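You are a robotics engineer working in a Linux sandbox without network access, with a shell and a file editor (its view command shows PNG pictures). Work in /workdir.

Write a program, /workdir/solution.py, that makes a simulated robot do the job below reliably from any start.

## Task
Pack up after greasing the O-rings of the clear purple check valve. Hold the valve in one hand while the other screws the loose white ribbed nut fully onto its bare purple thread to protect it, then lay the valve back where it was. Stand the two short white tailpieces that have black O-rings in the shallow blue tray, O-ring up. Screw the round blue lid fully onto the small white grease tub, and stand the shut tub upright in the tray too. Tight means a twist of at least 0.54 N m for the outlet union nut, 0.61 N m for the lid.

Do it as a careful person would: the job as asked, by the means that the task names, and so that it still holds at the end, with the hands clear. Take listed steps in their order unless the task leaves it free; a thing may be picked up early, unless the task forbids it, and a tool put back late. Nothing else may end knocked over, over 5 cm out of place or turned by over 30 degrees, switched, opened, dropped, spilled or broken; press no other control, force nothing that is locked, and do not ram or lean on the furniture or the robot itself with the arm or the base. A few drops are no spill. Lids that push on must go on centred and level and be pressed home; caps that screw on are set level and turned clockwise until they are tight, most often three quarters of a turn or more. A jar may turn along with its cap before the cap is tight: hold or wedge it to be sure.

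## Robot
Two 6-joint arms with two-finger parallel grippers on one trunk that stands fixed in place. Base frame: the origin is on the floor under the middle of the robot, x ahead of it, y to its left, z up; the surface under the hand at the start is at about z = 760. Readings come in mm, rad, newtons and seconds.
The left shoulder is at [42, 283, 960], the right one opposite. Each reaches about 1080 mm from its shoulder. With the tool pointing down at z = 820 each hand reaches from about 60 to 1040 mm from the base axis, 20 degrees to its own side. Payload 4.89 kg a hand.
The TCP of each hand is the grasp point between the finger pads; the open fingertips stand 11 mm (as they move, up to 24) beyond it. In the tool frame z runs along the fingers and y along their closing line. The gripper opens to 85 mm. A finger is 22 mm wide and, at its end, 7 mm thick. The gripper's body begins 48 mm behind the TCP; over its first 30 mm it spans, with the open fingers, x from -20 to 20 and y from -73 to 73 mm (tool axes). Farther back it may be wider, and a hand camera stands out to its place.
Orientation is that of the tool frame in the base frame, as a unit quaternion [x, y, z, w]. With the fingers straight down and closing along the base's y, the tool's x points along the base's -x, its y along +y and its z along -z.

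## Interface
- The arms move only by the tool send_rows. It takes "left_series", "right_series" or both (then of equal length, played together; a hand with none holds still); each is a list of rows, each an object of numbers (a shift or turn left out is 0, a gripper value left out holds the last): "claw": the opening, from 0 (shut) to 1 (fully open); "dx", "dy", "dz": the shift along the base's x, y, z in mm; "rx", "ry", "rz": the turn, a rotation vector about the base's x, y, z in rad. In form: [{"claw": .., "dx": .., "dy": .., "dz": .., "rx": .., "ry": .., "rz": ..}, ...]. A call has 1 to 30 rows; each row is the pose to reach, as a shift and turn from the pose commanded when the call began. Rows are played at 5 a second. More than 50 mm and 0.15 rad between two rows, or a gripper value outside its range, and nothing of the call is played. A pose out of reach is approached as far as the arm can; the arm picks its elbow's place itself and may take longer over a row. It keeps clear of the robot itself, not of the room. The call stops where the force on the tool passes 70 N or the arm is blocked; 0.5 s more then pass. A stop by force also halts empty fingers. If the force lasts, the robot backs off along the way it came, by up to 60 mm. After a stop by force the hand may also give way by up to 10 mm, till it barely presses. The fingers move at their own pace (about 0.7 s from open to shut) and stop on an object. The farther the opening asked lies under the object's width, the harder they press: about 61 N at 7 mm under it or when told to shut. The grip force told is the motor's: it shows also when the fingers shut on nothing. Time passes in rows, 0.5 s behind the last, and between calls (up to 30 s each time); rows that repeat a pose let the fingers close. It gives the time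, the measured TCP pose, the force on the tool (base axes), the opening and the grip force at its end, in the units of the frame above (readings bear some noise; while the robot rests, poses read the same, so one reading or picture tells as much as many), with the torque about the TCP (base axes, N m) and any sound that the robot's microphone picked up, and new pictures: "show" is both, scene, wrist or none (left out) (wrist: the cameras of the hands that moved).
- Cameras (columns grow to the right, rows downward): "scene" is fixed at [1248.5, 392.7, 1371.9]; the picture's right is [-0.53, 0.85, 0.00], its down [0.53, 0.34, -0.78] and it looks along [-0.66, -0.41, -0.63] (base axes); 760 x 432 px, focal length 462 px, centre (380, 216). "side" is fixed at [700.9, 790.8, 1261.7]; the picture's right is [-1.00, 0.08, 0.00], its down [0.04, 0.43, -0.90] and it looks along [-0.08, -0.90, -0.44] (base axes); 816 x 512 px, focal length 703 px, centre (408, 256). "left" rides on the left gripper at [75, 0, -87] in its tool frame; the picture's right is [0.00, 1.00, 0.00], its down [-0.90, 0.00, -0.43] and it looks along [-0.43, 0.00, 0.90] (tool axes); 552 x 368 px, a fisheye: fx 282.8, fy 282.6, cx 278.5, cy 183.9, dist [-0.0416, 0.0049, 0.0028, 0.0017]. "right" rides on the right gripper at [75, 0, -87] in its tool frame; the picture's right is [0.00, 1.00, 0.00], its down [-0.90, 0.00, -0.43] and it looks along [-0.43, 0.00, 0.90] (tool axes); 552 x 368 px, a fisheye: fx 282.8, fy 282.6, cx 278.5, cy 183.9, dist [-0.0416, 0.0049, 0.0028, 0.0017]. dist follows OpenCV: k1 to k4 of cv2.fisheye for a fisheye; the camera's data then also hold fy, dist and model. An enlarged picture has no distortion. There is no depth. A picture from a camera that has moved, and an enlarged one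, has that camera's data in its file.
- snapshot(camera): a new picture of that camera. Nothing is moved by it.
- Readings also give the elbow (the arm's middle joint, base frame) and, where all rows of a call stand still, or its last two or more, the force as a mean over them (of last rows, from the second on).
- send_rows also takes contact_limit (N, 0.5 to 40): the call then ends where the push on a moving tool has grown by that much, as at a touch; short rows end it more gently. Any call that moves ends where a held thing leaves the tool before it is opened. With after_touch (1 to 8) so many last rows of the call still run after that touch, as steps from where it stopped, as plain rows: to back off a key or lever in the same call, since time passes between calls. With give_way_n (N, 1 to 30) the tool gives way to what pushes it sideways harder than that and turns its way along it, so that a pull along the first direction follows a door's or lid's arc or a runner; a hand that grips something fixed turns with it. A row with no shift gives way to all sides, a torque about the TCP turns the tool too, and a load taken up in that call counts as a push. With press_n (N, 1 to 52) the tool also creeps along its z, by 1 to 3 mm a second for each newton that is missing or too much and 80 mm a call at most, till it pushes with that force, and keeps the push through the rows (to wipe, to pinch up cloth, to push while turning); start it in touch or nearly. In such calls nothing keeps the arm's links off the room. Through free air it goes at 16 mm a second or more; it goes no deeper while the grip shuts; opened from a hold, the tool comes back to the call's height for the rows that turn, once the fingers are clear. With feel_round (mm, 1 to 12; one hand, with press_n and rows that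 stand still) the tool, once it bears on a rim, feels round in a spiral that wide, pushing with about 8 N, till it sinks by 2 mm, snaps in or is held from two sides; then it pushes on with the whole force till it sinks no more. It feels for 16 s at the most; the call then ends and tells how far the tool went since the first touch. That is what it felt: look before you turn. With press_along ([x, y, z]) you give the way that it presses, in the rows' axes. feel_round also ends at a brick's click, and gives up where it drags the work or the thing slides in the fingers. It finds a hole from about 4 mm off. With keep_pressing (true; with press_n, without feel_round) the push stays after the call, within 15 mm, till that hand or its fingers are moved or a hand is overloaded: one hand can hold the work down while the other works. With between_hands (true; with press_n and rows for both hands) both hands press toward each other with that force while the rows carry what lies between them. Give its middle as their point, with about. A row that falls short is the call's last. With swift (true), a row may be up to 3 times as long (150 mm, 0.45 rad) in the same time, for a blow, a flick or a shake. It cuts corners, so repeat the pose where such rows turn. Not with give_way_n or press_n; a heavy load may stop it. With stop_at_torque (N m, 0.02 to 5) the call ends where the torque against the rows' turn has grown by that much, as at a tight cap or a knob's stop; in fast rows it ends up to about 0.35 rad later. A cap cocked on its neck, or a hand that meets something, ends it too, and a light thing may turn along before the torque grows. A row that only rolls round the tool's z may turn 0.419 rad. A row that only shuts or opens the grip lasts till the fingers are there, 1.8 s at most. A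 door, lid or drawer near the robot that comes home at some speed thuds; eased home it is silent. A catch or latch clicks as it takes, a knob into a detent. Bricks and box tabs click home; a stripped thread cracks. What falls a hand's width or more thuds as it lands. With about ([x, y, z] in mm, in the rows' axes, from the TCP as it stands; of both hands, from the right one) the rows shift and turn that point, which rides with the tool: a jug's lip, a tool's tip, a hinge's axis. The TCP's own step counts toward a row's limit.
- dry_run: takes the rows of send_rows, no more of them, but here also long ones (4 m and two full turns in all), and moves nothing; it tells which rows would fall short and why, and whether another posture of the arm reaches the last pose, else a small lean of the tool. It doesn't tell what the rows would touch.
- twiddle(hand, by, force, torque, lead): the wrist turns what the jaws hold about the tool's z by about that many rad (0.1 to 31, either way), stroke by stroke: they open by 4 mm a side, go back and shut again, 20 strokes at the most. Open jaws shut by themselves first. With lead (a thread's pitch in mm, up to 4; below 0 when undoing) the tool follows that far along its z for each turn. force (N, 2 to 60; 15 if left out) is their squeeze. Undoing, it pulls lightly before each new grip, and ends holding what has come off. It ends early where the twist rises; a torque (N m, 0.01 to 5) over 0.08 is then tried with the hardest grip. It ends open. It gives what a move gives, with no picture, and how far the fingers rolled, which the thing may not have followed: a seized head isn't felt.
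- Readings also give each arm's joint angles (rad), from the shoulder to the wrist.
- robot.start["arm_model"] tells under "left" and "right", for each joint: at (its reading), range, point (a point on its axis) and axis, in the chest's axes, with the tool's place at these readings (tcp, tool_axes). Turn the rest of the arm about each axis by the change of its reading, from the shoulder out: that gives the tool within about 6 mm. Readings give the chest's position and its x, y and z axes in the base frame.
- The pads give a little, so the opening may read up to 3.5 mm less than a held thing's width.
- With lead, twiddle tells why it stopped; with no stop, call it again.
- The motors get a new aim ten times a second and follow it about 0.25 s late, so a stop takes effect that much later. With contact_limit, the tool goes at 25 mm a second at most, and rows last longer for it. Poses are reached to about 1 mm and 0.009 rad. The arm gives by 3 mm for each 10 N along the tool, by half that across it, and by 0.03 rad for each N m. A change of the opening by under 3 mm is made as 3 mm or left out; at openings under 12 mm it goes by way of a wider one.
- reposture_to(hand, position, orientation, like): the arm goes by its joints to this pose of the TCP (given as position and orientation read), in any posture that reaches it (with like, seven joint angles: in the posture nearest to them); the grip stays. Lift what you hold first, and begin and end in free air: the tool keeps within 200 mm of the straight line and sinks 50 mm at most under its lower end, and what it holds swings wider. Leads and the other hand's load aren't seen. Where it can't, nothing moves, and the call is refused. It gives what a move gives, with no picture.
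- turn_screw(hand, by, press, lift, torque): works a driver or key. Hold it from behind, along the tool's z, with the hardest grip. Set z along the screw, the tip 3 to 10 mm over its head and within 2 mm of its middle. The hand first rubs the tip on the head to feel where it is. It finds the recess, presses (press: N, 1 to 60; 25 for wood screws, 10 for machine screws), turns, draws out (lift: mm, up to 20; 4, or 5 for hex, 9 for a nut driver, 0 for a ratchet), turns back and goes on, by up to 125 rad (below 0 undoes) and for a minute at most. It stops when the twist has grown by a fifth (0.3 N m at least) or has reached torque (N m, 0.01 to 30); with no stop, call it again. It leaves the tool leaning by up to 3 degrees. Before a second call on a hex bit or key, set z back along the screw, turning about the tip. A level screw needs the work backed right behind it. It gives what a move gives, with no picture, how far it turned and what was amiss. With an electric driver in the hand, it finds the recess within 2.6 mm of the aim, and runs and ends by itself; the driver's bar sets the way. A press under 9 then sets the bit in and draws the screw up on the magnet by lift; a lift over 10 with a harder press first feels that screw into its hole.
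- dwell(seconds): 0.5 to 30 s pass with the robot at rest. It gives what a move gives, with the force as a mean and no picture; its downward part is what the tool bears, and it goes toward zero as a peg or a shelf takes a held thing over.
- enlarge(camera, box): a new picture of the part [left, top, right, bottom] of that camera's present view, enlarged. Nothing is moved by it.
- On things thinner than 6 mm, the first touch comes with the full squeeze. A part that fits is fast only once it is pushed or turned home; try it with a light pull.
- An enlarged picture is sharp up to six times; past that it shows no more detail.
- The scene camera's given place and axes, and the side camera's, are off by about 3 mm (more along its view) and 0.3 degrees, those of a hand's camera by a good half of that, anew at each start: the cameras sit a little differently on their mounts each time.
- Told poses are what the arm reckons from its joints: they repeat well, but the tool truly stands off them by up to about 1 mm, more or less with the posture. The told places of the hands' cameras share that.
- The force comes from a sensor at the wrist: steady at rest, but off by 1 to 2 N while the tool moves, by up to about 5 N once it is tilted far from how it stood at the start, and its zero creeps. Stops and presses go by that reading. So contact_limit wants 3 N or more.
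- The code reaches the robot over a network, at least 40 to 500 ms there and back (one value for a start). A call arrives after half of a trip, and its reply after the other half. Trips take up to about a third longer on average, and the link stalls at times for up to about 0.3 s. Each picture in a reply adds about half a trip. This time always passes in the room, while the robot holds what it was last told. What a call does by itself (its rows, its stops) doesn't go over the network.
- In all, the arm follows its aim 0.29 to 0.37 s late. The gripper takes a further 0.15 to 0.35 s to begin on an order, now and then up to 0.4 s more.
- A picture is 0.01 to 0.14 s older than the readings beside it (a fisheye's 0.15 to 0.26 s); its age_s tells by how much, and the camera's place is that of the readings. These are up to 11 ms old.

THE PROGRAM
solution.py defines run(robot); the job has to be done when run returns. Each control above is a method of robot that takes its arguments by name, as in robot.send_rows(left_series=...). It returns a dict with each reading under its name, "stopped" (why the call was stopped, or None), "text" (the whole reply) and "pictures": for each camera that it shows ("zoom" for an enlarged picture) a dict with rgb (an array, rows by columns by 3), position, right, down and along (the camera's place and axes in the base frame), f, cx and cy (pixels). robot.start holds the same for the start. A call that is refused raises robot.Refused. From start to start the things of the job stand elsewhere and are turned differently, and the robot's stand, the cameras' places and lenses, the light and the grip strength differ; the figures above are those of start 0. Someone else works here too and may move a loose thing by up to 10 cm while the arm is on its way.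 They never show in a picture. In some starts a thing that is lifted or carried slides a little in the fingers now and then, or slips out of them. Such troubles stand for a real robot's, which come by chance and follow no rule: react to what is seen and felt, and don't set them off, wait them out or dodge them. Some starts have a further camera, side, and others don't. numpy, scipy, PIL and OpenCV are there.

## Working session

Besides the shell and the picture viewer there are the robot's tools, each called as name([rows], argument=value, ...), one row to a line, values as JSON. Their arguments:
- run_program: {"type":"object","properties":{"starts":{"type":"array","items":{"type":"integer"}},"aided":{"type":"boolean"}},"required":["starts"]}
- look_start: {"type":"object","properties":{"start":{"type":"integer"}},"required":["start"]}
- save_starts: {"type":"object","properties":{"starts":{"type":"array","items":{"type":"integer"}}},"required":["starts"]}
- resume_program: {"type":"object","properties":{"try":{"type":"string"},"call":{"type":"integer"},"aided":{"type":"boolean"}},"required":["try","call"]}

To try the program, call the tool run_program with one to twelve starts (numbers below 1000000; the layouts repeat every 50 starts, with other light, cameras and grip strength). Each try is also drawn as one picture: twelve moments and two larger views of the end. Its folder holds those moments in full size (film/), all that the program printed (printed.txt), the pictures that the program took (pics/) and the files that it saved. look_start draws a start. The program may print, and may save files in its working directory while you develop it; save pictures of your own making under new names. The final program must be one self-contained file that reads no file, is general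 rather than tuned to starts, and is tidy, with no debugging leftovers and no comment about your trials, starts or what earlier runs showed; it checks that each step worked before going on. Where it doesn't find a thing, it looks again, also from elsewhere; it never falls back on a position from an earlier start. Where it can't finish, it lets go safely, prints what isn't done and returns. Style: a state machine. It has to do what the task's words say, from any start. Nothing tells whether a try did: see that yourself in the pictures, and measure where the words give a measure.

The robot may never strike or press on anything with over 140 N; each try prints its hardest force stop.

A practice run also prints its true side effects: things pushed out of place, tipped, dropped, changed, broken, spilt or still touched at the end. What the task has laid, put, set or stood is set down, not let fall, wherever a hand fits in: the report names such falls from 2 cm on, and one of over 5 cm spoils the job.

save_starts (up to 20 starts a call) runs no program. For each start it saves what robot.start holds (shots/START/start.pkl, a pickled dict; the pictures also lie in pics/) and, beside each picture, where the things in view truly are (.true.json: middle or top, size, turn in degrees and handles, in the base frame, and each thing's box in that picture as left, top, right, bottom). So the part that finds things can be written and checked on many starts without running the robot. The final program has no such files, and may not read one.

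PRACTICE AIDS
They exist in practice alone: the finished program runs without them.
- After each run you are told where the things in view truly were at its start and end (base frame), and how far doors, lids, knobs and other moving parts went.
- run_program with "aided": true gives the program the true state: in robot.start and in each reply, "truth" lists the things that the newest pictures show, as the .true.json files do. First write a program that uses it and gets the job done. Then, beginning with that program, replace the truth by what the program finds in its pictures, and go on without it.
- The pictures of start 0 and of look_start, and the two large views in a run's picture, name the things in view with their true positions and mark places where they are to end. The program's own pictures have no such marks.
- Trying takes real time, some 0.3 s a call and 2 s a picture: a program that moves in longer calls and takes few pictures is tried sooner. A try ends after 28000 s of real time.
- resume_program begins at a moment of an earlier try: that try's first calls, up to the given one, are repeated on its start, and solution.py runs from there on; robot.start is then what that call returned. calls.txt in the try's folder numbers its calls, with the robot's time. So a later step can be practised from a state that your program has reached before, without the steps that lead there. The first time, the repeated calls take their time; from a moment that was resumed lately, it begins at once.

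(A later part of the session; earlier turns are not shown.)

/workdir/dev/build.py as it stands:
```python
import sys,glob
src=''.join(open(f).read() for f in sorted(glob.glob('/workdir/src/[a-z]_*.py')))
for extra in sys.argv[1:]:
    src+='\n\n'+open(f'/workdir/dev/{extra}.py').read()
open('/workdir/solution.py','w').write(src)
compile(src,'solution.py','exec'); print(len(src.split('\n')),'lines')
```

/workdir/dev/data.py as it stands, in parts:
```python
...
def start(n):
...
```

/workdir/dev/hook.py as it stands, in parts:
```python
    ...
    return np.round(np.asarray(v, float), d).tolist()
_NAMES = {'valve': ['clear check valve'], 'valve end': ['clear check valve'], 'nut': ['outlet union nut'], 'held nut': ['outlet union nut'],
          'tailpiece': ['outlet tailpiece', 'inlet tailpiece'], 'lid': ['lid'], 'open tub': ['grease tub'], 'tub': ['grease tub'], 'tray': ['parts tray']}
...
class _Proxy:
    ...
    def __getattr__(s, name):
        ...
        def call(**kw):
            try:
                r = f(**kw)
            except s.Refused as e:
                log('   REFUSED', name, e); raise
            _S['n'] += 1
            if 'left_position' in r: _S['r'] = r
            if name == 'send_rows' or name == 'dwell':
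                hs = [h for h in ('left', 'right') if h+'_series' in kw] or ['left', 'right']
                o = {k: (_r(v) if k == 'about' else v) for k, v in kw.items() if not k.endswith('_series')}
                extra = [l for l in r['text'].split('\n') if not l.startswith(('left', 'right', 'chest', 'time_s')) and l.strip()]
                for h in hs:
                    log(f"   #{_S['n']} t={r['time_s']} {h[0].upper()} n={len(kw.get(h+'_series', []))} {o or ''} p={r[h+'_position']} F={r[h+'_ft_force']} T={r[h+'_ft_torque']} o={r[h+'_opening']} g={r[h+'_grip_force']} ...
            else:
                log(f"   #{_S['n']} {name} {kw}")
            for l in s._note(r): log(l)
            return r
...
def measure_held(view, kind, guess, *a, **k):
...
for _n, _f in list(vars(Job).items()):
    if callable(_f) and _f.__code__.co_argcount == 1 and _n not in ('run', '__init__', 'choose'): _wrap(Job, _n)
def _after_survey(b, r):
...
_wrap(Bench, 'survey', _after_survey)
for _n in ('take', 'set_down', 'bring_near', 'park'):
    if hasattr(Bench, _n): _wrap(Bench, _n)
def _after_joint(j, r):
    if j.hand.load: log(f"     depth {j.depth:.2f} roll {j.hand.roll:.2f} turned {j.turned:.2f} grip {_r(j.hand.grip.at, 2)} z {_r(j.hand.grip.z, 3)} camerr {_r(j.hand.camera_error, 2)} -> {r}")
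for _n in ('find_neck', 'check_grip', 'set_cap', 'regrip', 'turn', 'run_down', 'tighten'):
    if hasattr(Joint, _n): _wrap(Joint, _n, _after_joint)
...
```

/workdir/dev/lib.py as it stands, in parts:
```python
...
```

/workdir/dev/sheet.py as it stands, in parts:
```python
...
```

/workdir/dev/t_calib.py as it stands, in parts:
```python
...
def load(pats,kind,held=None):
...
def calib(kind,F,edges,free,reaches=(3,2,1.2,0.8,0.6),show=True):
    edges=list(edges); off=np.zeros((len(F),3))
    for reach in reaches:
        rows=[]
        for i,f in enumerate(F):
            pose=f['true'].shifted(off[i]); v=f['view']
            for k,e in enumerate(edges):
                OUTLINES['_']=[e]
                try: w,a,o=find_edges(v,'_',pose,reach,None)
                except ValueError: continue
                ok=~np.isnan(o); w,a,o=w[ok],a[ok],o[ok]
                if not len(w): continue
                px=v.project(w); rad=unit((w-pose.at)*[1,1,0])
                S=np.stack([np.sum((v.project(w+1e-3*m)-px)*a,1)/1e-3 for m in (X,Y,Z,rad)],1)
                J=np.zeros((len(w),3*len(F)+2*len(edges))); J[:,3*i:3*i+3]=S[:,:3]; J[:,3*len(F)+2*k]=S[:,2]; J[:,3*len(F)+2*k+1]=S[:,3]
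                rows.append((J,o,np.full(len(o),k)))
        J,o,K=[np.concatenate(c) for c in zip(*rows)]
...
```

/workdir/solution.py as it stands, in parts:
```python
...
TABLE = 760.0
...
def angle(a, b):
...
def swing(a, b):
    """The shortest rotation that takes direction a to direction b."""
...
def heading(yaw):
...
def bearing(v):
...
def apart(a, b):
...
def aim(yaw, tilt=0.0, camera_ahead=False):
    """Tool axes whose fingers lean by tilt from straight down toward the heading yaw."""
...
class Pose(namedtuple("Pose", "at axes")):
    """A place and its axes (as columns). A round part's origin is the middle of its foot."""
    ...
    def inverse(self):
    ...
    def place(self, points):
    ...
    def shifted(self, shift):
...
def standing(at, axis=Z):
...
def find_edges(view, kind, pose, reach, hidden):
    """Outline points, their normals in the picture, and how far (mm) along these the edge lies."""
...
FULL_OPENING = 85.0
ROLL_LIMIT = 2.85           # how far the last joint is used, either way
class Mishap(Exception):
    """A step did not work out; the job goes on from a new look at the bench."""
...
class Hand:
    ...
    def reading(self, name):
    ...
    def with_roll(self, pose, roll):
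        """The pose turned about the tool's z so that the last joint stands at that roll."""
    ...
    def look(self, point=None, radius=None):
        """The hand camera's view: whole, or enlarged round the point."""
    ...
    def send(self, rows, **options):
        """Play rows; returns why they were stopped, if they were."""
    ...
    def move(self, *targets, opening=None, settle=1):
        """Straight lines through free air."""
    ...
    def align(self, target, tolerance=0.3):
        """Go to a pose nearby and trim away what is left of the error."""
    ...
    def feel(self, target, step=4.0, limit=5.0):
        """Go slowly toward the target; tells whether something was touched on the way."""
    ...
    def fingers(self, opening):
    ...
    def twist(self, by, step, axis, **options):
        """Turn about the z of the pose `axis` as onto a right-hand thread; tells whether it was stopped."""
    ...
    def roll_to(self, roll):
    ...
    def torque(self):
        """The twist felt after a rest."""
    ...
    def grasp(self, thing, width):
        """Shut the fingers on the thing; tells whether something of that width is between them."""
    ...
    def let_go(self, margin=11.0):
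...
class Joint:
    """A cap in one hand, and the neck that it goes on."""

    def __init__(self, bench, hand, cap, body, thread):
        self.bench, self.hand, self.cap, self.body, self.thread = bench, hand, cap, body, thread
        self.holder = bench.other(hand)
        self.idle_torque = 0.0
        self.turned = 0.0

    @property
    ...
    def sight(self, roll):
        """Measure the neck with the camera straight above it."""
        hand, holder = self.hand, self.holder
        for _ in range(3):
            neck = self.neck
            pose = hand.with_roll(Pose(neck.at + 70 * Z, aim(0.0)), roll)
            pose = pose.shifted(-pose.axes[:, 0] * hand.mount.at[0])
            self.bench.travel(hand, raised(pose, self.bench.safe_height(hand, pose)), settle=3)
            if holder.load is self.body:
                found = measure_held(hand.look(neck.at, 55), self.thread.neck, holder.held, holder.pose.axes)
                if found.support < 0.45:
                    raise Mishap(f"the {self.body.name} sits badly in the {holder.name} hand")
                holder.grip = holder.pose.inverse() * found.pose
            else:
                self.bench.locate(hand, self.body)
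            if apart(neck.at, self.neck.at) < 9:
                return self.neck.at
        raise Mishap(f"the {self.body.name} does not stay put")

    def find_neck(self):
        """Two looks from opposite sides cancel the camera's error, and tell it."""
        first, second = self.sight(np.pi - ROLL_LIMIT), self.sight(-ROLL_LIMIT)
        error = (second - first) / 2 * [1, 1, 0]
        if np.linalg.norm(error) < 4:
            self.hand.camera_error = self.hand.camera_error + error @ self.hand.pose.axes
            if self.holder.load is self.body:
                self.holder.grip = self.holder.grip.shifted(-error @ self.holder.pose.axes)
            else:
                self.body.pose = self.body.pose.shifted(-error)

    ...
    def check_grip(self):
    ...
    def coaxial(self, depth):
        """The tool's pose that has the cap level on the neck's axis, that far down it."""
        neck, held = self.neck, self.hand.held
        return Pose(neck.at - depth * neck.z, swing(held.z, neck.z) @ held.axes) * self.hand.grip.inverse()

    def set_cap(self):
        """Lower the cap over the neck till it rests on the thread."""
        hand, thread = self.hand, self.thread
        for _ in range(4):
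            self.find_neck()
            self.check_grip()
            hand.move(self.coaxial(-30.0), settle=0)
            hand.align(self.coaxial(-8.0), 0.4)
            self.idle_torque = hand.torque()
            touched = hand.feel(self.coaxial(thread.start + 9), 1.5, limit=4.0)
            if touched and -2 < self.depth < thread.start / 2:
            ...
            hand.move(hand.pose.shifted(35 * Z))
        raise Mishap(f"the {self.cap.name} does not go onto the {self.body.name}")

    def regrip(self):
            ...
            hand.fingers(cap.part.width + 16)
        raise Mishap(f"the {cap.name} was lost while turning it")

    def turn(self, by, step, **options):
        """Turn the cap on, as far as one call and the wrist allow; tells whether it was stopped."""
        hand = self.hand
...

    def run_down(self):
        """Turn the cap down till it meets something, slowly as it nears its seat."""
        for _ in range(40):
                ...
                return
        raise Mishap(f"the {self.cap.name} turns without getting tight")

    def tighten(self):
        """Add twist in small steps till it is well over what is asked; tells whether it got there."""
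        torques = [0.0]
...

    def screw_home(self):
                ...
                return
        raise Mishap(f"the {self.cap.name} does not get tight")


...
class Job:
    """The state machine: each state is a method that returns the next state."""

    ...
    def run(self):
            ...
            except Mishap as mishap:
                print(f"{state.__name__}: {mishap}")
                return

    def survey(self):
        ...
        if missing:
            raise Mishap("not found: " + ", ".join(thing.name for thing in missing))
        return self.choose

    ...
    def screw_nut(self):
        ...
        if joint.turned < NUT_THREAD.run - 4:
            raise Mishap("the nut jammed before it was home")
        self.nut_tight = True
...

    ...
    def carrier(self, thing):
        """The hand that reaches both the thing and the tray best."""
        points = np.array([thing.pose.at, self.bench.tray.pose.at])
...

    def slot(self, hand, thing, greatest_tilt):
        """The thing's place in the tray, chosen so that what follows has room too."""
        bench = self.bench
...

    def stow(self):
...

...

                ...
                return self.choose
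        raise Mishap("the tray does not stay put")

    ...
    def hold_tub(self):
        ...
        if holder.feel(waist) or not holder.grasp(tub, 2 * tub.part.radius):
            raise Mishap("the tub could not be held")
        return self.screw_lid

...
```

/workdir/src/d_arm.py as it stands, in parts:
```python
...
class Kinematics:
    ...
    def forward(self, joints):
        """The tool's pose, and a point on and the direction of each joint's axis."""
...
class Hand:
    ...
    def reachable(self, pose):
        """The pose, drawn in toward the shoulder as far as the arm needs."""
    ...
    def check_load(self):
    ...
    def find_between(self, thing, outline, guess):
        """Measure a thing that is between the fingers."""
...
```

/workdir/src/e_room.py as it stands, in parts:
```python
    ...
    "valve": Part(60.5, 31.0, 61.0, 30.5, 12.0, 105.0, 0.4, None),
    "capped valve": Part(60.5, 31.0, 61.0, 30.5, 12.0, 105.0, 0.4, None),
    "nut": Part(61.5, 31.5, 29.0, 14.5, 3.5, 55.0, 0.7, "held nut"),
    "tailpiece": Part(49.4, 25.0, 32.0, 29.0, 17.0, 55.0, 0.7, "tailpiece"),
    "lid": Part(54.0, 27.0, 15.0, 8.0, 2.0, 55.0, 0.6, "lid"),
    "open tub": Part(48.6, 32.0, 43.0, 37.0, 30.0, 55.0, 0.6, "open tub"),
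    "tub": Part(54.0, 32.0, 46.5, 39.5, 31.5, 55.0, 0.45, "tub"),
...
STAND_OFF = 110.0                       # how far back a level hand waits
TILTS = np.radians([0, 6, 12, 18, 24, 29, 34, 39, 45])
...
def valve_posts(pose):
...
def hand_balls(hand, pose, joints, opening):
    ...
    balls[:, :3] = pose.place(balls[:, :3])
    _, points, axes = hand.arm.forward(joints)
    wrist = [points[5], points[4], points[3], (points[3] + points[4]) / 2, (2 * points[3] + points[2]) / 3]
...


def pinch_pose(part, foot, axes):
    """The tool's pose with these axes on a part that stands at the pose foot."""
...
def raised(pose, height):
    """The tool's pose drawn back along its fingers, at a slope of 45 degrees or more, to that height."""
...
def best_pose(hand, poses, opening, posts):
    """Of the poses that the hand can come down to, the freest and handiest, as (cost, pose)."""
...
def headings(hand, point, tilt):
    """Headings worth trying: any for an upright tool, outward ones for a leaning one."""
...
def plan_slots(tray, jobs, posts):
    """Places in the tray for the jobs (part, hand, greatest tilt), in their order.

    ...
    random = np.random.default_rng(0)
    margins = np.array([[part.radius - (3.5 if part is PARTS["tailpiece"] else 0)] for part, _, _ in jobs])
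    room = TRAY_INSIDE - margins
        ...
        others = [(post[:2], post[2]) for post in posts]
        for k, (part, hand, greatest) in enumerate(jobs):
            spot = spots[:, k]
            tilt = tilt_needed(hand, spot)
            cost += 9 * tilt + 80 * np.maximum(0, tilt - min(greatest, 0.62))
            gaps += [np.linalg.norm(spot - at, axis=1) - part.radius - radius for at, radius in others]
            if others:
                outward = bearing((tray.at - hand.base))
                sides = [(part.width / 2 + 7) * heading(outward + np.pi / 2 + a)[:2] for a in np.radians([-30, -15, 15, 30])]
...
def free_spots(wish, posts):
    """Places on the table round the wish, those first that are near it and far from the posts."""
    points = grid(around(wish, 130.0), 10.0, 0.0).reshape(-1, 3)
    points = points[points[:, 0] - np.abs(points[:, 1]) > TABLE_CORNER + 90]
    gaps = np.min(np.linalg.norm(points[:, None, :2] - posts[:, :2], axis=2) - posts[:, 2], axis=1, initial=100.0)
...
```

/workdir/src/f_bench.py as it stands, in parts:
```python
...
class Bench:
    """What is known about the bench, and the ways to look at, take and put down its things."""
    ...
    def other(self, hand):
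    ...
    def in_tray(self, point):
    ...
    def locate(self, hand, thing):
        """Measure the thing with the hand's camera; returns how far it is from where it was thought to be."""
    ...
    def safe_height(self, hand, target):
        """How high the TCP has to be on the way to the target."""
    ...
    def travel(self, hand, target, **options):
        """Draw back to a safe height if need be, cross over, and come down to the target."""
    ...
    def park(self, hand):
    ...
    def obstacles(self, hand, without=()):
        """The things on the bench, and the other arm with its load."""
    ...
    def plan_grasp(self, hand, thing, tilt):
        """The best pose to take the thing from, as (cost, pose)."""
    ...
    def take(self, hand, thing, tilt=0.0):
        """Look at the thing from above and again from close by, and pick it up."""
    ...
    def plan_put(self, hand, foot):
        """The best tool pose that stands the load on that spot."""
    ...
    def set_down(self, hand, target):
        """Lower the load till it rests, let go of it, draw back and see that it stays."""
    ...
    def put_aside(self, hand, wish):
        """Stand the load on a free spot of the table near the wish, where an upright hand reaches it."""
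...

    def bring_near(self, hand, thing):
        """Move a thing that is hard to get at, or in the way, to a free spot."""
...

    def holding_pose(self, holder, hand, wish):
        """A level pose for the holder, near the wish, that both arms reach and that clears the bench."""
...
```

```bash
cd /workdir && sed -i 's/TABLE_CORNER + 90\]/TABLE_CORNER + 130]/' src/e_room.py && cat > src/g_job.py <<'EOF'

# ---------------------------------------------------------------- screwing

# neck, cap: the outlines of the bare neck and of the cap on it. end: how far the neck's end is
# from its part's origin. start: how far the cap drops over the neck before the thread takes.
# run: how far it then turns, at least. seat: how far down the neck it ends.
Thread = namedtuple("Thread", "neck cap end start run seat tight")

NUT_THREAD = Thread("valve end", "held nut", 63.0, 5.5, 19.0, 16.0, 0.54)
LID_THREAD = Thread("open tub", "lid top", 43.0, 8.5, 3.5, 11.5, 0.61)
TORQUE_MARGIN = 0.28
LID_SEAT = LID_THREAD.end - LID_THREAD.seat     # heights above the tub's foot
TUB_WAIST = 12.0


class Joint:
    """A cap in one hand, and the neck that it goes on."""

    def __init__(self, bench, hand, cap, body, thread, turned=0.0):
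        self.bench, self.hand, self.cap, self.body, self.thread = bench, hand, cap, body, thread
        self.holder = bench.other(hand)
        self.idle_torque = hand.twist_felt
        self.turned = turned

    @property
    def neck(self):
        pose = self.holder.held if self.holder.load is self.body else self.body.pose
        return pose.shifted(self.thread.end * pose.z)

    @property
    def depth(self):
        return float((self.neck.at - self.hand.held.at) @ self.neck.z)

    def sight(self, roll):
        """Measure the neck with the camera straight above it."""
        hand, holder = self.hand, self.holder
        for _ in range(3):
            neck = self.neck
            pose = hand.with_roll(Pose(neck.at + 70 * Z, aim(0.0)), roll)
            pose = pose.shifted(-pose.axes[:, 0] * hand.mount.at[0])
            self.bench.travel(hand, raised(pose, self.bench.safe_height(hand, pose)), settle=3)
            holder.check_load()
            if holder.load is self.body:
                found = measure_held(hand.look(neck.at, 55), self.thread.neck, holder.held, holder.pose.axes)
                if found.support < 0.55:
                    raise Mishap(f"the {self.body.name} sits badly in the {holder.name} hand")
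                holder.grip = holder.pose.inverse() * found.pose
            else:
                self.bench.locate(hand, self.body)
            if apart(neck.at, self.neck.at) < 9:
                return self.neck.at
        raise Mishap(f"the {self.body.name} does not stay put")

    def find_neck(self):
        """Two looks from opposite sides cancel the camera's error, and tell it."""
        first, second = self.sight(np.pi - ROLL_LIMIT), self.sight(-ROLL_LIMIT)
        error = (second - first) / 2 * [1, 1, 0]
        if np.linalg.norm(error) < 4:
            self.hand.camera_error = self.hand.camera_error + error @ self.hand.pose.axes
            if self.holder.load is self.body:
                self.holder.grip = self.holder.grip.shifted(-error @ self.holder.pose.axes)
            else:
                self.body.pose = self.body.pose.shifted(-error)

    def coaxial(self, depth):
        """The tool's pose that has the cap level on the neck's axis, that far down it."""
        neck, held = self.neck, self.hand.held
        return Pose(neck.at - depth * neck.z, swing(held.z, neck.z) @ held.axes) * self.hand.grip.inverse()

    def set_cap(self):
        """Lower the cap over the neck till it rests on the thread."""
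        hand, thread = self.hand, self.thread
        for _ in range(4):
            self.find_neck()
            hand.check_grip()
            hand.move(self.coaxial(-30.0), settle=0)
            hand.align(self.coaxial(-8.0), 0.4)
            self.idle_torque = hand.torque()
            touched = hand.feel(self.coaxial(thread.start + 9), 1.5, limit=4.0)
            if touched and -2 < self.depth < thread.start / 2:
                hand.send([{}] * 3, press_n=10.0, feel_round=4.0)
            if touched and self.depth > thread.start / 2:
                self.cap.fitted = True
                return
            hand.move(hand.pose.shifted(35 * Z))
        raise Mishap(f"the {self.cap.name} does not go onto the {self.body.name}")

    def take_cap(self):
        """Measure the cap on the neck, and shut the open fingers on its middle."""
        hand, cap = self.hand, self.cap
        for _ in range(2):
            cap.pose = hand.find_between(cap, self.thread.cap, cap.pose)
            if angle(cap.pose.z, self.neck.z) < 0.05:
                cap.pose = standing(cap.pose.at, self.neck.z)
            hand.align(pinch_pose(cap.part, cap.pose, swing(hand.pose.z, -cap.pose.z) @ hand.pose.axes), 0.7)
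            if hand.grasp(cap, cap.part.width):
                return
            hand.fingers(cap.part.width + 16)
        raise Mishap(f"the {cap.name} was lost while turning it")

    def come_to_cap(self):
        """Take hold of a cap that is on the neck already."""
        hand, cap, neck = self.hand, self.cap, self.neck
        cap.pose = neck.shifted(-(self.thread.seat - 3) * neck.z)
        above = pinch_pose(cap.part, cap.pose, aim(0.0)).shifted((cap.part.height + 8) * Z)
        above = hand.with_roll(above, -2.0)
        hand.move(hand.reachable(Pose(np.r_[hand.pose.at[:2], above.at[2] + 20], hand.pose.axes)),
                  above.shifted(20 * Z), above, opening=cap.part.width + 20, settle=2)
        self.idle_torque = hand.twist_felt
        self.take_cap()

    def regrip(self):
        """Open, turn back, and take the cap again."""
        self.holder.check_load()
        self.hand.let_go(16.0)
        self.hand.roll_to(-ROLL_LIMIT)
        self.holder.check_load()
        self.take_cap()

    def turn(self, by, step, **options):
        """Turn the cap on, as far as one call and the wrist allow; tells whether it was stopped."""
        hand = self.hand
        if hand.roll > ROLL_LIMIT - 0.1 or np.hypot(*hand.reading("ft_force")[:2]) > 14:
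            self.regrip()
        begun = hand.roll
        stopped = hand.twist(min(by, ROLL_LIMIT - begun, 30 * step - 1e-3), step, hand.held, **options)
        self.turned += hand.roll - begun
        return stopped

    def run_down(self):
        """Turn the cap down till it meets something, slowly as it nears its seat."""
        limit = max(self.turned, self.thread.run) + 14
        for _ in range(50):
            left = self.thread.run - self.turned
            by, step = (left, 0.14) if left > 0.5 else (1.0, 0.033)
            if self.turn(by, step, press_n=6.0, stop_at_torque=0.25):
                return
            if self.turned > limit:
                break
        raise Mishap(f"the {self.cap.name} turns without getting tight")

    def tighten(self):
        """Add twist in small steps till it is well over what is asked; tells whether it got there."""
        torques = [0.0]
        while len(torques) < 30 and (len(torques) < 7 or max(torques) > 0.2):
            missing = self.thread.tight + TORQUE_MARGIN - torques[-1]
            if missing < 0:
                return True
            self.turn(np.clip(0.07 * missing, 0.025, 0.05), 0.03)
            torques.append((self.hand.twist_felt + self.hand.torque()) / 2 - self.idle_torque)
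        return np.mean(torques[-5:]) > self.thread.tight + 0.05

    def screw_home(self):
        for _ in range(6):
            self.run_down()
            if self.tighten():
                return
        raise Mishap(f"the {self.cap.name} does not get tight")

    def unscrew(self):
        """Turn a cap that has jammed back off the thread."""
        hand = self.hand
        hand.link.call("twiddle", hand=hand.name, by=-min(31.0, self.turned + 2.0), force=40.0, lead=-3.0)
        hand.fingers(0.0)
        self.turned = 0.0

    def leave_cap(self):
        """Open the fingers and lift them off the cap."""
        self.hand.let_go(16.0)
        self.hand.move(self.hand.pose.shifted(60 * Z), settle=0)

    def hand_over(self):
        """The holder lets go of the tub and draws back; the other hand keeps it by its lid."""
        hand, holder = self.hand, self.holder
        hand.hold(self.cap, hand.find_between(self.cap, self.thread.cap, hand.held))
        holder.let_go(20.0)
        hand.hold(self.body, hand.held.shifted(-LID_SEAT * hand.held.z))
        holder.move(holder.pose.shifted(-STAND_OFF * holder.pose.z), settle=0)
        self.bench.park(holder)

    def part(self):
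        """Take the hands apart without dropping anything."""
        hand, holder, cap = self.hand, self.holder, self.cap
        if holder.load is self.bench.tub:
            if not hand.load:
                hand.move(hand.pose.shifted(40 * Z), opening=FULL_OPENING)
                self.come_to_cap()
            self.hand_over()
        elif hand.load is not cap:
            hand.move(hand.pose.shifted(40 * Z), settle=0)
        elif cap.fitted and not holder.load and self.body is self.bench.tub:
            self.leave_cap()
        elif hand.feel(hand.pose.shifted(35 * Z), 2.0, limit=8.0):
            self.leave_cap()
        else:
            cap.fitted = False


# ---------------------------------------------------------------- the job

MISHAP_LIMIT = 12
SURVEY_LIMIT = 4


class Job:
    """The state machine: each state is a method that returns the next state."""

    def __init__(self, robot):
        self.bench = Bench(robot)
        self.joint = None
        self.nut_tight = self.valve_back = self.lid_tight = False
        self.nut_turned = 0.0
        self.surveys = 0

    def run(self):
        state, mishaps = self.survey, 0
        while state:
            try:
                state = state()
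            except Mishap as mishap:
                print(f"{state.__name__}: {mishap}")
                mishaps += 1
                state = self.recover if mishaps <= MISHAP_LIMIT else self.give_up

    def stowed(self, thing):
        return thing in self.bench.things and bool(thing.pose) and self.bench.in_tray(thing.pose.at)

    def undone(self):
        bench = self.bench
        steps = {"screw the nut tight": self.nut_tight, "lay the valve back": self.valve_back,
                 "stand both tailpieces in the tray": all(map(self.stowed, bench.tailpieces)),
                 "screw the lid tight": self.lid_tight, "stand the tub in the tray": self.lid_tight and self.stowed(bench.tub)}
        return [step for step, done in steps.items() if not done]

    # ---- finding out what is to do

    def survey(self):
        bench = self.bench
        for _ in range(SURVEY_LIMIT):
            bench.valve.kind = "capped valve" if bench.nut.fitted else "valve"
            bench.tub.kind = "tub" if bench.lid.fitted else "open tub"
            bench.survey(self.surveys)
            self.surveys += 1
            missing = [thing.name for thing in bench.things if not thing.pose and not (thing is bench.valve and self.valve_back)]
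            if not missing:
                return self.choose
        print("not found: " + ", ".join(missing))
        return self.give_up

    def choose(self):
        bench = self.bench
        if any(hand.load not in (None, bench.valve) for hand in bench.hands):
            return self.put_down
        if bench.hands[0].load:
            return self.lay_valve
        if not self.valve_back:
            return self.take_valve
        if not all(map(self.stowed, bench.tailpieces)):
            return self.stow
        if not bench.lid.fitted:
            return self.take_lid
        if not self.lid_tight:
            return self.take_tub
        return self.inspect if self.stowed(bench.tub) else self.stow

    # ---- the valve and its nut

    def take_valve(self):
        bench, (left, right) = self.bench, self.bench.hands
        if not bench.nut.fitted and bench.plan_grasp(right, bench.nut, 0.0)[0] > 25:
            bench.bring_near(right, bench.nut)
        bench.take(left, bench.valve)
        bench.valve_home = bench.valve_home or bench.valve.pose
        if self.nut_tight:
            return self.lay_valve
        hold = bench.holding_pose(left, right, np.array([590.0, -10.0, TABLE]))
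        left.move(raised(left.pose, TABLE + 170), hold)
        self.joint = Joint(bench, right, bench.nut, bench.valve, NUT_THREAD, self.nut_turned * bench.nut.fitted)
        return self.retake_nut if bench.nut.fitted else self.take_nut

    def take_nut(self):
        bench, right = self.bench, self.joint.hand
        bench.take(right, bench.nut)
        neck = self.joint.neck.at
        beside = neck + 70 * Z + min(190.0, apart(neck, right.pose.at)) * heading(bearing(right.pose.at - neck))
        right.move(raised(right.pose, TABLE + 125), Pose(beside, right.pose.axes), settle=0)
        self.joint.set_cap()
        return self.screw_nut

    def retake_nut(self):
        self.joint.come_to_cap()
        return self.screw_nut

    def screw_nut(self):
        bench, joint = self.bench, self.joint
        joint.screw_home()
        joint.hand.check_grip()
        if joint.turned < NUT_THREAD.run - 4 and joint.depth < NUT_THREAD.seat - 3:
            joint.unscrew()
            raise Mishap("the nut jammed before it was home")
        self.nut_tight, bench.valve.kind = True, "capped valve"
        joint.leave_cap()
        bench.park(joint.hand)
        self.joint = None
        return self.lay_valve

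    def lay_valve(self):
        bench, (left, right) = self.bench, self.bench.hands
        home = bench.valve_home
        for thing in bench.things:
            if thing is not bench.tray and any(apart(thing.pose.at, post) < post[2] + thing.part.radius
                                               for post in valve_posts(home)):
                bench.park(left)
                bench.bring_near(right, thing)
        target = Pose(home.at, aim(bearing(home.z)))
        target = target.shifted(-target.axes @ left.grip.at)
        left.move(raised(target, TABLE + 170))
        bench.set_down(left, target)
        bench.park(left)
        laid = bench.valve.pose
        self.valve_back = self.nut_tight and apart(laid.at, home.at) < 32 and angle(laid.z, home.z) < 0.35
        return self.choose

    # ---- the tray

    def carrier(self, thing):
        """The hand that reaches both the thing and the tray best."""
        points = np.array([thing.pose.at, self.bench.tray.pose.at])
        return min(self.bench.hands, key=lambda hand: max(np.linalg.norm(points[:, :2] - hand.base[:2], axis=1)))

    def slot(self, hand, thing):
        """The thing's place in the tray, chosen so that what follows has room too."""
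        bench = self.bench
        others = [other for other in (*bench.tailpieces, bench.tub) if other is not thing]
        jobs = [(thing.part, hand)] + [(other.part, self.carrier(other)) for other in others if not self.stowed(other)]
        posts = [post for other in others if self.stowed(other) for post in other.posts()]
        return plan_slots(bench.tray.pose, jobs, posts)[0]

    def stow(self):
        bench = self.bench
        thing = next(thing for thing in (*bench.tailpieces, bench.tub) if not self.stowed(thing))
        hand = self.carrier(thing)
        bench.park(bench.other(hand))
        foot, posts = self.slot(hand, thing), bench.obstacles(hand, [thing])

        def cost(tilt):
            poses = [pinch_pose(thing.part, standing(foot), aim(yaw, tilt, tilt > 0)) for yaw in headings(hand, foot, tilt)]
            return best_pose(hand, poses, thing.part.width + 11, posts)[0] + bench.plan_grasp(hand, thing, tilt)[0] + 4 * tilt

        bench.take(hand, thing, min(TILTS, key=cost))
        for _ in range(3):
            tray = bench.tray.pose
            bench.travel(hand, raised(bench.plan_put(hand, foot).shifted(55 * Z), TABLE + 150), settle=2)
            moved = bench.locate(hand, bench.tray)
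            foot = bench.tray.pose.place(tray.inverse().place(foot))
            if moved < 15:
                hand.move(bench.plan_put(hand, foot).shifted(55 * Z), settle=2)
                hand.check_grip()
                bench.set_down(hand, bench.plan_put(hand, foot))
                return self.choose
        raise Mishap("the tray does not stay put")

    # ---- the tub and its lid

    def take_lid(self):
        bench = self.bench
        hand = min(bench.hands, key=lambda h: max(apart(h.base, bench.tub.pose.at) + 75, apart(h.base, bench.lid.pose.at)))
        bench.park(bench.other(hand))
        bench.take(hand, bench.lid)
        self.joint = Joint(bench, hand, bench.lid, bench.tub, LID_THREAD)
        self.joint.set_cap()
        return self.start_lid

    def start_lid(self):
        """Run the lid down on the table, till the tub turns along with it."""
        bench, joint, hand = self.bench, self.joint, self.joint.hand
        bench.tub.kind = "tub"
        if np.linalg.norm(hand.held.at - pinch_pose(bench.lid.part, hand.held, hand.pose.axes).at - hand.held.at + hand.pose.at) > 3.5:
            joint.regrip()
        for _ in range(2):
            joint.turn(2.8, 0.14, press_n=20.0, stop_at_torque=0.4)
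        hand.hold(bench.tub, hand.held.shifted(-LID_SEAT * hand.held.z))
        self.joint = None
        return self.hold_tub

    def take_tub(self):
        bench = self.bench
        hand = min(bench.hands, key=lambda h: apart(h.base, bench.tub.pose.at))
        bench.park(bench.other(hand))
        bench.take(hand, bench.tub)
        return self.hold_tub

    def hold_tub(self):
        """Lift the tub by its lid, and take its body with the other hand."""
        bench, tub = self.bench, self.bench.tub
        hand = next(hand for hand in bench.hands if hand.load)
        holder = bench.other(hand)
        waist = bench.holding_pose(holder, hand, np.array([640.0, 0.0, TABLE]))
        foot = waist.at - TUB_WAIST * Z
        bench.travel(hand, hand.with_roll(Pose(foot - hand.grip.at @ hand.grip.z * Z, aim(0.0)), -2.0))
        holder.move(waist.shifted(-STAND_OFF * waist.z), waist.shifted(-65 * waist.z), opening=FULL_OPENING)
        hand.check_grip()
        hand.align(Pose(foot, swing(hand.held.z, Z) @ hand.held.axes) * hand.grip.inverse(), 1.0)
        tub.pose, lid_pose = hand.held, hand.held.shifted(LID_SEAT * hand.held.z)
        if holder.feel(waist) or not holder.grasp(tub, 2 * tub.part.radius):
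            if holder.opening < 30:
                bench.lid.fitted, tub.pose = False, None
                hand.hold(bench.lid, lid_pose)
            holder.fingers(FULL_OPENING)
            holder.move(waist.shifted(-STAND_OFF * waist.z))
            raise Mishap("the tub could not be held")
        hand.hold(bench.lid, lid_pose)
        self.joint = Joint(bench, hand, bench.lid, tub, LID_THREAD, LID_THREAD.run)
        return self.screw_lid

    def screw_lid(self):
        self.joint.screw_home()
        self.lid_tight = True
        self.joint.hand_over()
        self.joint = None
        return self.put_down

    # ---- ends

    def put_down(self):
        bench = self.bench
        hand = next(hand for hand in bench.hands if hand.load not in (None, bench.valve))
        bench.put_aside(hand, hand.pose.at)
        return self.choose

    def inspect(self):
        """See that all three still stand in the tray."""
        bench = self.bench
        for thing in (*bench.tailpieces, bench.tub):
            hand = min(bench.hands, key=lambda h: apart(h.base, bench.tray.pose.at))
            bench.park(bench.other(hand))
            outward = bearing(thing.pose.at - hand.base)
            view = Pose(thing.top, aim(outward, 0.7, True))
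            bench.travel(hand, hand.reachable(view.shifted(-110 * view.z)), opening=FULL_OPENING, settle=2)
            bench.locate(hand, thing)
        for hand in bench.hands:
            bench.park(hand)
        return self.choose if self.undone() else None

    def recover(self):
        """Free the hands, whatever they were doing; a new survey then tells how things stand."""
        bench, joint = self.bench, self.joint
        for hand in bench.hands:
            hand.check_load()
        if joint:
            if joint.cap is bench.nut:
                self.nut_turned = joint.turned
            joint.part()
            self.joint = None
        for hand in bench.hands:
            if hand.pose.at[2] < TABLE + 150:
                hand.move(hand.reachable(hand.pose.shifted(40 * Z)), hand.reachable(raised(hand.pose.shifted(40 * Z), TABLE + 165)))
        return self.survey

    def give_up(self):
        """Lower what is held onto the table, draw the hands back and tell what is left to do."""
        bench = self.bench
        for hand in bench.hands[::-1]:
            try:
                if hand.load:
                    bench.abandon(hand)
                bench.park(hand)
            except Mishap as mishap:
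                print(f"give_up: {mishap}")
        print("not done: " + ("; ".join(self.undone()) or "the last check"))
        return None


def run(robot):
    Job(robot).run()
EOF
python - <<'EOF'
def sub(path, old, new):
    s=open(path).read(); assert s.count(old)==1, (path, old[:60], s.count(old)); open(path,'w').write(s.replace(old,new))
g='/workdir/src/g_job.py'
sub(g,"np.linalg.norm(hand.held.at - pinch_pose(bench.lid.part, hand.held, hand.pose.axes).at - hand.held.at + hand.pose.at)","np.linalg.norm(pinch_pose(bench.lid.part, hand.held, hand.pose.axes).at - hand.pose.at)")
sub(g,"Pose(thing.top, aim","Pose(thing.pose.place(thing.part.height * Z), aim")
sub(g,"Pose(foot - hand.grip.at @ hand.grip.z * Z, aim(0.0))","Pose(foot + hand.grip.at[2] * Z, aim(0.0))")
e='/workdir/src/e_room.py'
sub(e,"(part, hand, greatest tilt), in their order","(part, hand), in their order")
sub(e,"for part, _, _ in jobs","for part, _ in jobs")
sub(e,"for k, (part, hand, greatest) in","for k, (part, hand) in")
sub(e,"tilt - min(greatest, 0.62)","tilt - 0.62")
sub(e,"bearing((tray.at - hand.base))","bearing(tray.at - hand.base)")
f='/workdir/src/f_bench.py'
sub(f,'''    def bring_near(''','''    def abandon(self, hand):
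        """Lower the load onto a free spot however it sits in the fingers, and let go."""
        wish = np.array([560.0, hand.side * 60.0, TABLE])
        low = Pose(free_spots(wish, self.obstacles(hand))[0] + 12.0 * Z, aim(0.0))
        self.travel(hand, low.shifted(110 * Z))
        hand.feel(low, 3.0)
        hand.let_go()
        hand.move(hand.pose.shifted(70 * Z))

    def bring_near(''')
h='/workdir/dev/hook.py'
sub(h,"'valve end': ['clear check valve'],","'valve end': ['clear check valve'], 'capped valve': ['clear check valve'], 'lid top': ['lid'],")
sub(h,"'__init__', 'choose')","'__init__', 'choose', 'undone')")
sub(h,"('take', 'set_down', 'bring_near', 'park')","('take', 'set_down', 'bring_near', 'put_aside', 'abandon', 'park')")
sub(h,"'run_down', 'tighten'):","'run_down', 'tighten', 'part', 'come_to_cap', 'hand_over', 'unscrew'):")
sub(h,"if j.hand.load: log","if j.hand.load is j.cap and (j.body.pose or j.holder.load): log")
sub('/workdir/dev/t_calib.py',"find_edges(v,'_',pose,reach,None)","find_edges(v,'_',pose,reach)")
EOF
python dev/build.py hook && cat > dev/names.py <<'EOF'
# crude undefined/unused name check
import ast,builtins,sys,collections
src=open('/workdir/solution.py').read().split('# ======== dev')[0]; t=ast.parse(src)
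stores=set(dir(builtins)); loads=collections.Counter(); attrs=collections.Counter(); defs=[]
for n in ast.walk(t):
    if isinstance(n,ast.Name): (stores.add(n.id) if not isinstance(n.ctx,ast.Load) else loads.update([n.id]))
    elif isinstance(n,(ast.FunctionDef,ast.ClassDef)): stores.add(n.name); defs.append(n.name)
    elif isinstance(n,ast.arg): stores.add(n.arg)
    elif isinstance(n,ast.alias): stores.add((n.asname or n.name).split('.')[0])
    elif isinstance(n,ast.ExceptHandler) and n.name: stores.add(n.name)
    elif isinstance(n,ast.Attribute) and isinstance(n.ctx,ast.Load): attrs[n.attr]+=1
print('undefined',[n for n in loads if n not in stores])
top=[x.id for n in t.body if isinstance(n,ast.Assign) for x in ast.walk(n) if isinstance(x,ast.Name) and isinstance(x.ctx,ast.Store)]
print('unused',[d for d in defs+top if not loads[d] and not attrs[d] and not d.startswith('__')])
for f in ast.walk(t):
    if isinstance(f,ast.FunctionDef):
        s={x.id for x in ast.walk(f) if isinstance(x,ast.Name) and isinstance(x.ctx,ast.Store)}|{a.arg for a in f.args.args}; l={x.id for x in ast.walk(f) if isinstance(x,ast.Name) and isinstance(x.ctx,ast.Load)}
        u=s-l-{'_','self'}
        if u: print('unused local',f.name,u)
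own={n.attr for n in ast.walk(t) if isinstance(n,ast.Attribute) and isinstance(n.ctx,ast.Store)}|set(defs)
print('self attrs unknown',{n.attr for n in ast.walk(t) if isinstance(n,ast.Attribute) and isinstance(n.value,ast.Name) and n.value.id in('self','hand','bench','holder','joint','left','right') and n.attr not in own})
print('long lines',[i+1 for i,l in enumerate(src.split('\n')) if len(l)>125])
EOF
python dev/names.py
```

```text
1664 lines
undefined []
unused []
unused local hand_balls {'axes'}
self attrs unknown {'at'}
long lines [354, 776, 1073, 1308, 1320, 1424, 1533]
```

```bash
cd /workdir && python - <<'EOF'
def sub(path, old, new):
    s=open(path).read(); assert s.count(old)==1, (path, old[:60], s.count(old)); open(path,'w').write(s.replace(old,new))
g='/workdir/src/g_job.py'
s=open(g).read(); a=s.index('        elif hand.load is not cap:'); b=s.index('\n\n# ---------------------------------------------------------------- the job')
s=s[:a]+'''        elif not (hand.load and cap.fitted):
            hand.move(hand.reachable(hand.pose.shifted(40 * Z)), settle=0)
        elif cap is self.bench.lid and hand.pose.at[2] > TABLE + 90:
            hand.hold(self.body, hand.held.shifted(-LID_SEAT * hand.held.z))
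        elif cap is self.bench.lid or hand.feel(hand.pose.shifted(35 * Z), 2.0, limit=8.0):
            self.leave_cap()
        else:
            cap.fitted = False
'''+s[b:]
a=s.index('    def run(self):'); b=s.index('    def stowed(')
s=s[:a]+'''    def run(self):
        state, mishaps = self.survey, 0
        for _ in range(STATE_LIMIT):
            try:
                state = state()
            except Mishap as mishap:
                print(f"{state.__name__}: {mishap}")
                mishaps += 1
                state = self.recover if mishaps <= MISHAP_LIMIT else self.give_up
            if state is None:
                return
        self.give_up()

'''+s[b:]
s=s.replace('MISHAP_LIMIT = 12','STATE_LIMIT = 120\nMISHAP_LIMIT = 12')
s=s.replace('''        bench = self.bench
        for hand in bench.hands[::-1]:
            try:
                if hand.load:
''','''        bench, joint = self.bench, self.joint
        for hand in (joint.hand, joint.holder) if joint else bench.hands:
            try:
                if hand.load and hand.load.fitted and bench.other(hand).load:
                    joint.leave_cap()
                if hand.load:
''')
open(g,'w').write(s)
sub('/workdir/src/e_room.py',"    _, points, axes = hand.arm.forward(joints)","    points = hand.arm.forward(joints)[1]")
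EOF
python dev/build.py hook && python dev/names.py && cd dev && cat > t_hold.py <<'EOF'
from lib import *
class R:
    class Refused(Exception): pass
for n in (6,9,20):
    r=R(); r.start=start(n); b=Bench(r); L,Rr=b.hands
    for holder,hand in ((L,Rr),(Rr,L)):
        for wish in ([590.,-10,760],[640.,0,760]):
            t=time.time(); p=b.holding_pose(holder,hand,np.array(wish)); print(n,holder.name,wish,p.at,round(time.time()-t,2))
EOF
python t_hold.py
```

```text
1670 lines
undefined []
unused []
self attrs unknown {'at'}
long lines [354, 776, 1073, 1312, 1324, 1428, 1537]Traceback (most recent call last):
  File "/workdir/dev/t_hold.py", line 5, in <module>
    r=R(); r.start=start(n); b=Bench(r); L,Rr=b.hands
                               ~~~~~^^^
  File "<string>", line 857, in __init__
  File "<string>", line 482, in __init__
TypeError: tuple indices must be integers or slices, not str
```

```bash
cd /workdir/dev && cat data.py && sed -i 's/r.start=start(n)/r.start=start(n)[0]/' t_hold.py && python t_hold.py; cd ..; for f in src/*.py; do wc -l $f; done; grep -c '^$' solution.py
```

```text
import json,pickle,numpy as np
def start(n):
    s=pickle.load(open(f'/workdir/shots/{n}/start.pkl','rb')); T={}
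    for c in s['pictures']:
        for t in json.load(open(f'/workdir/shots/{n}/pics/000_{c}.true.json'))['things']: T[t['name']]=t
    g=lambda k:np.array(T[k].get('centre',T[k].get('top')))
    V=g('clear check valve')
    P=dict(valve=V,nut=np.r_[V[:2]+[172,-31],789],tail1=np.r_[g('outlet tailpiece')[:2],792],tail2=np.r_[g('inlet tailpiece')[:2],792],lid=np.r_[g('lid')[:2],775],tub=np.r_[g('grease tub')[:2],803],tray=g('parts tray'),sign=g('red desk sign'))
    return s,P,T
import cv2,glob
def pic(run,name):
    f=glob.glob(f'/workdir/runs/{run}/pics/{name}.json')[0]
    c={k:(np.array(v) if isinstance(v,list) else v) for k,v in json.load(open(f)).items()}
    c['rgb']=cv2.imread(f[:-4]+'png')[:,:,::-1].copy(); return c
6 left [590.0, -10, 760] [600. -20. 990.] 0.02
6 left [640.0, 0, 760] [640.   0. 990.] 0.0
6 right [590.0, -10, 760] [610.   0. 990.] 0.06
6 right [640.0, 0, 760] [640.   0. 990.] 0.0
9 left [590.0, -10, 760] [600. -10. 990.] 0.02
9 left [640.0, 0, 760] [640.   0. 990.] 0.01
9 right [590.0, -10, 760] [610.   0. 990.] 0.09
9 right [640.0, 0, 760] [640.   0. 990.] 0.01
20 left [590.0, -10, 760] [600. -10. 990.] 0.02
20 left [640.0, 0, 760] [640.   0. 990.] 0.01
20 right [590.0, -10, 760] [610.   0. 990.] 0.09
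20 right [640.0, 0, 760] [640.   0. 990.] 0.01
97 src/a_head.py
154 src/b_vision.py
151 src/c_fit.py
260 src/d_arm.py
176 src/e_room.py
238 src/f_bench.py
481 src/g_job.py
252
```

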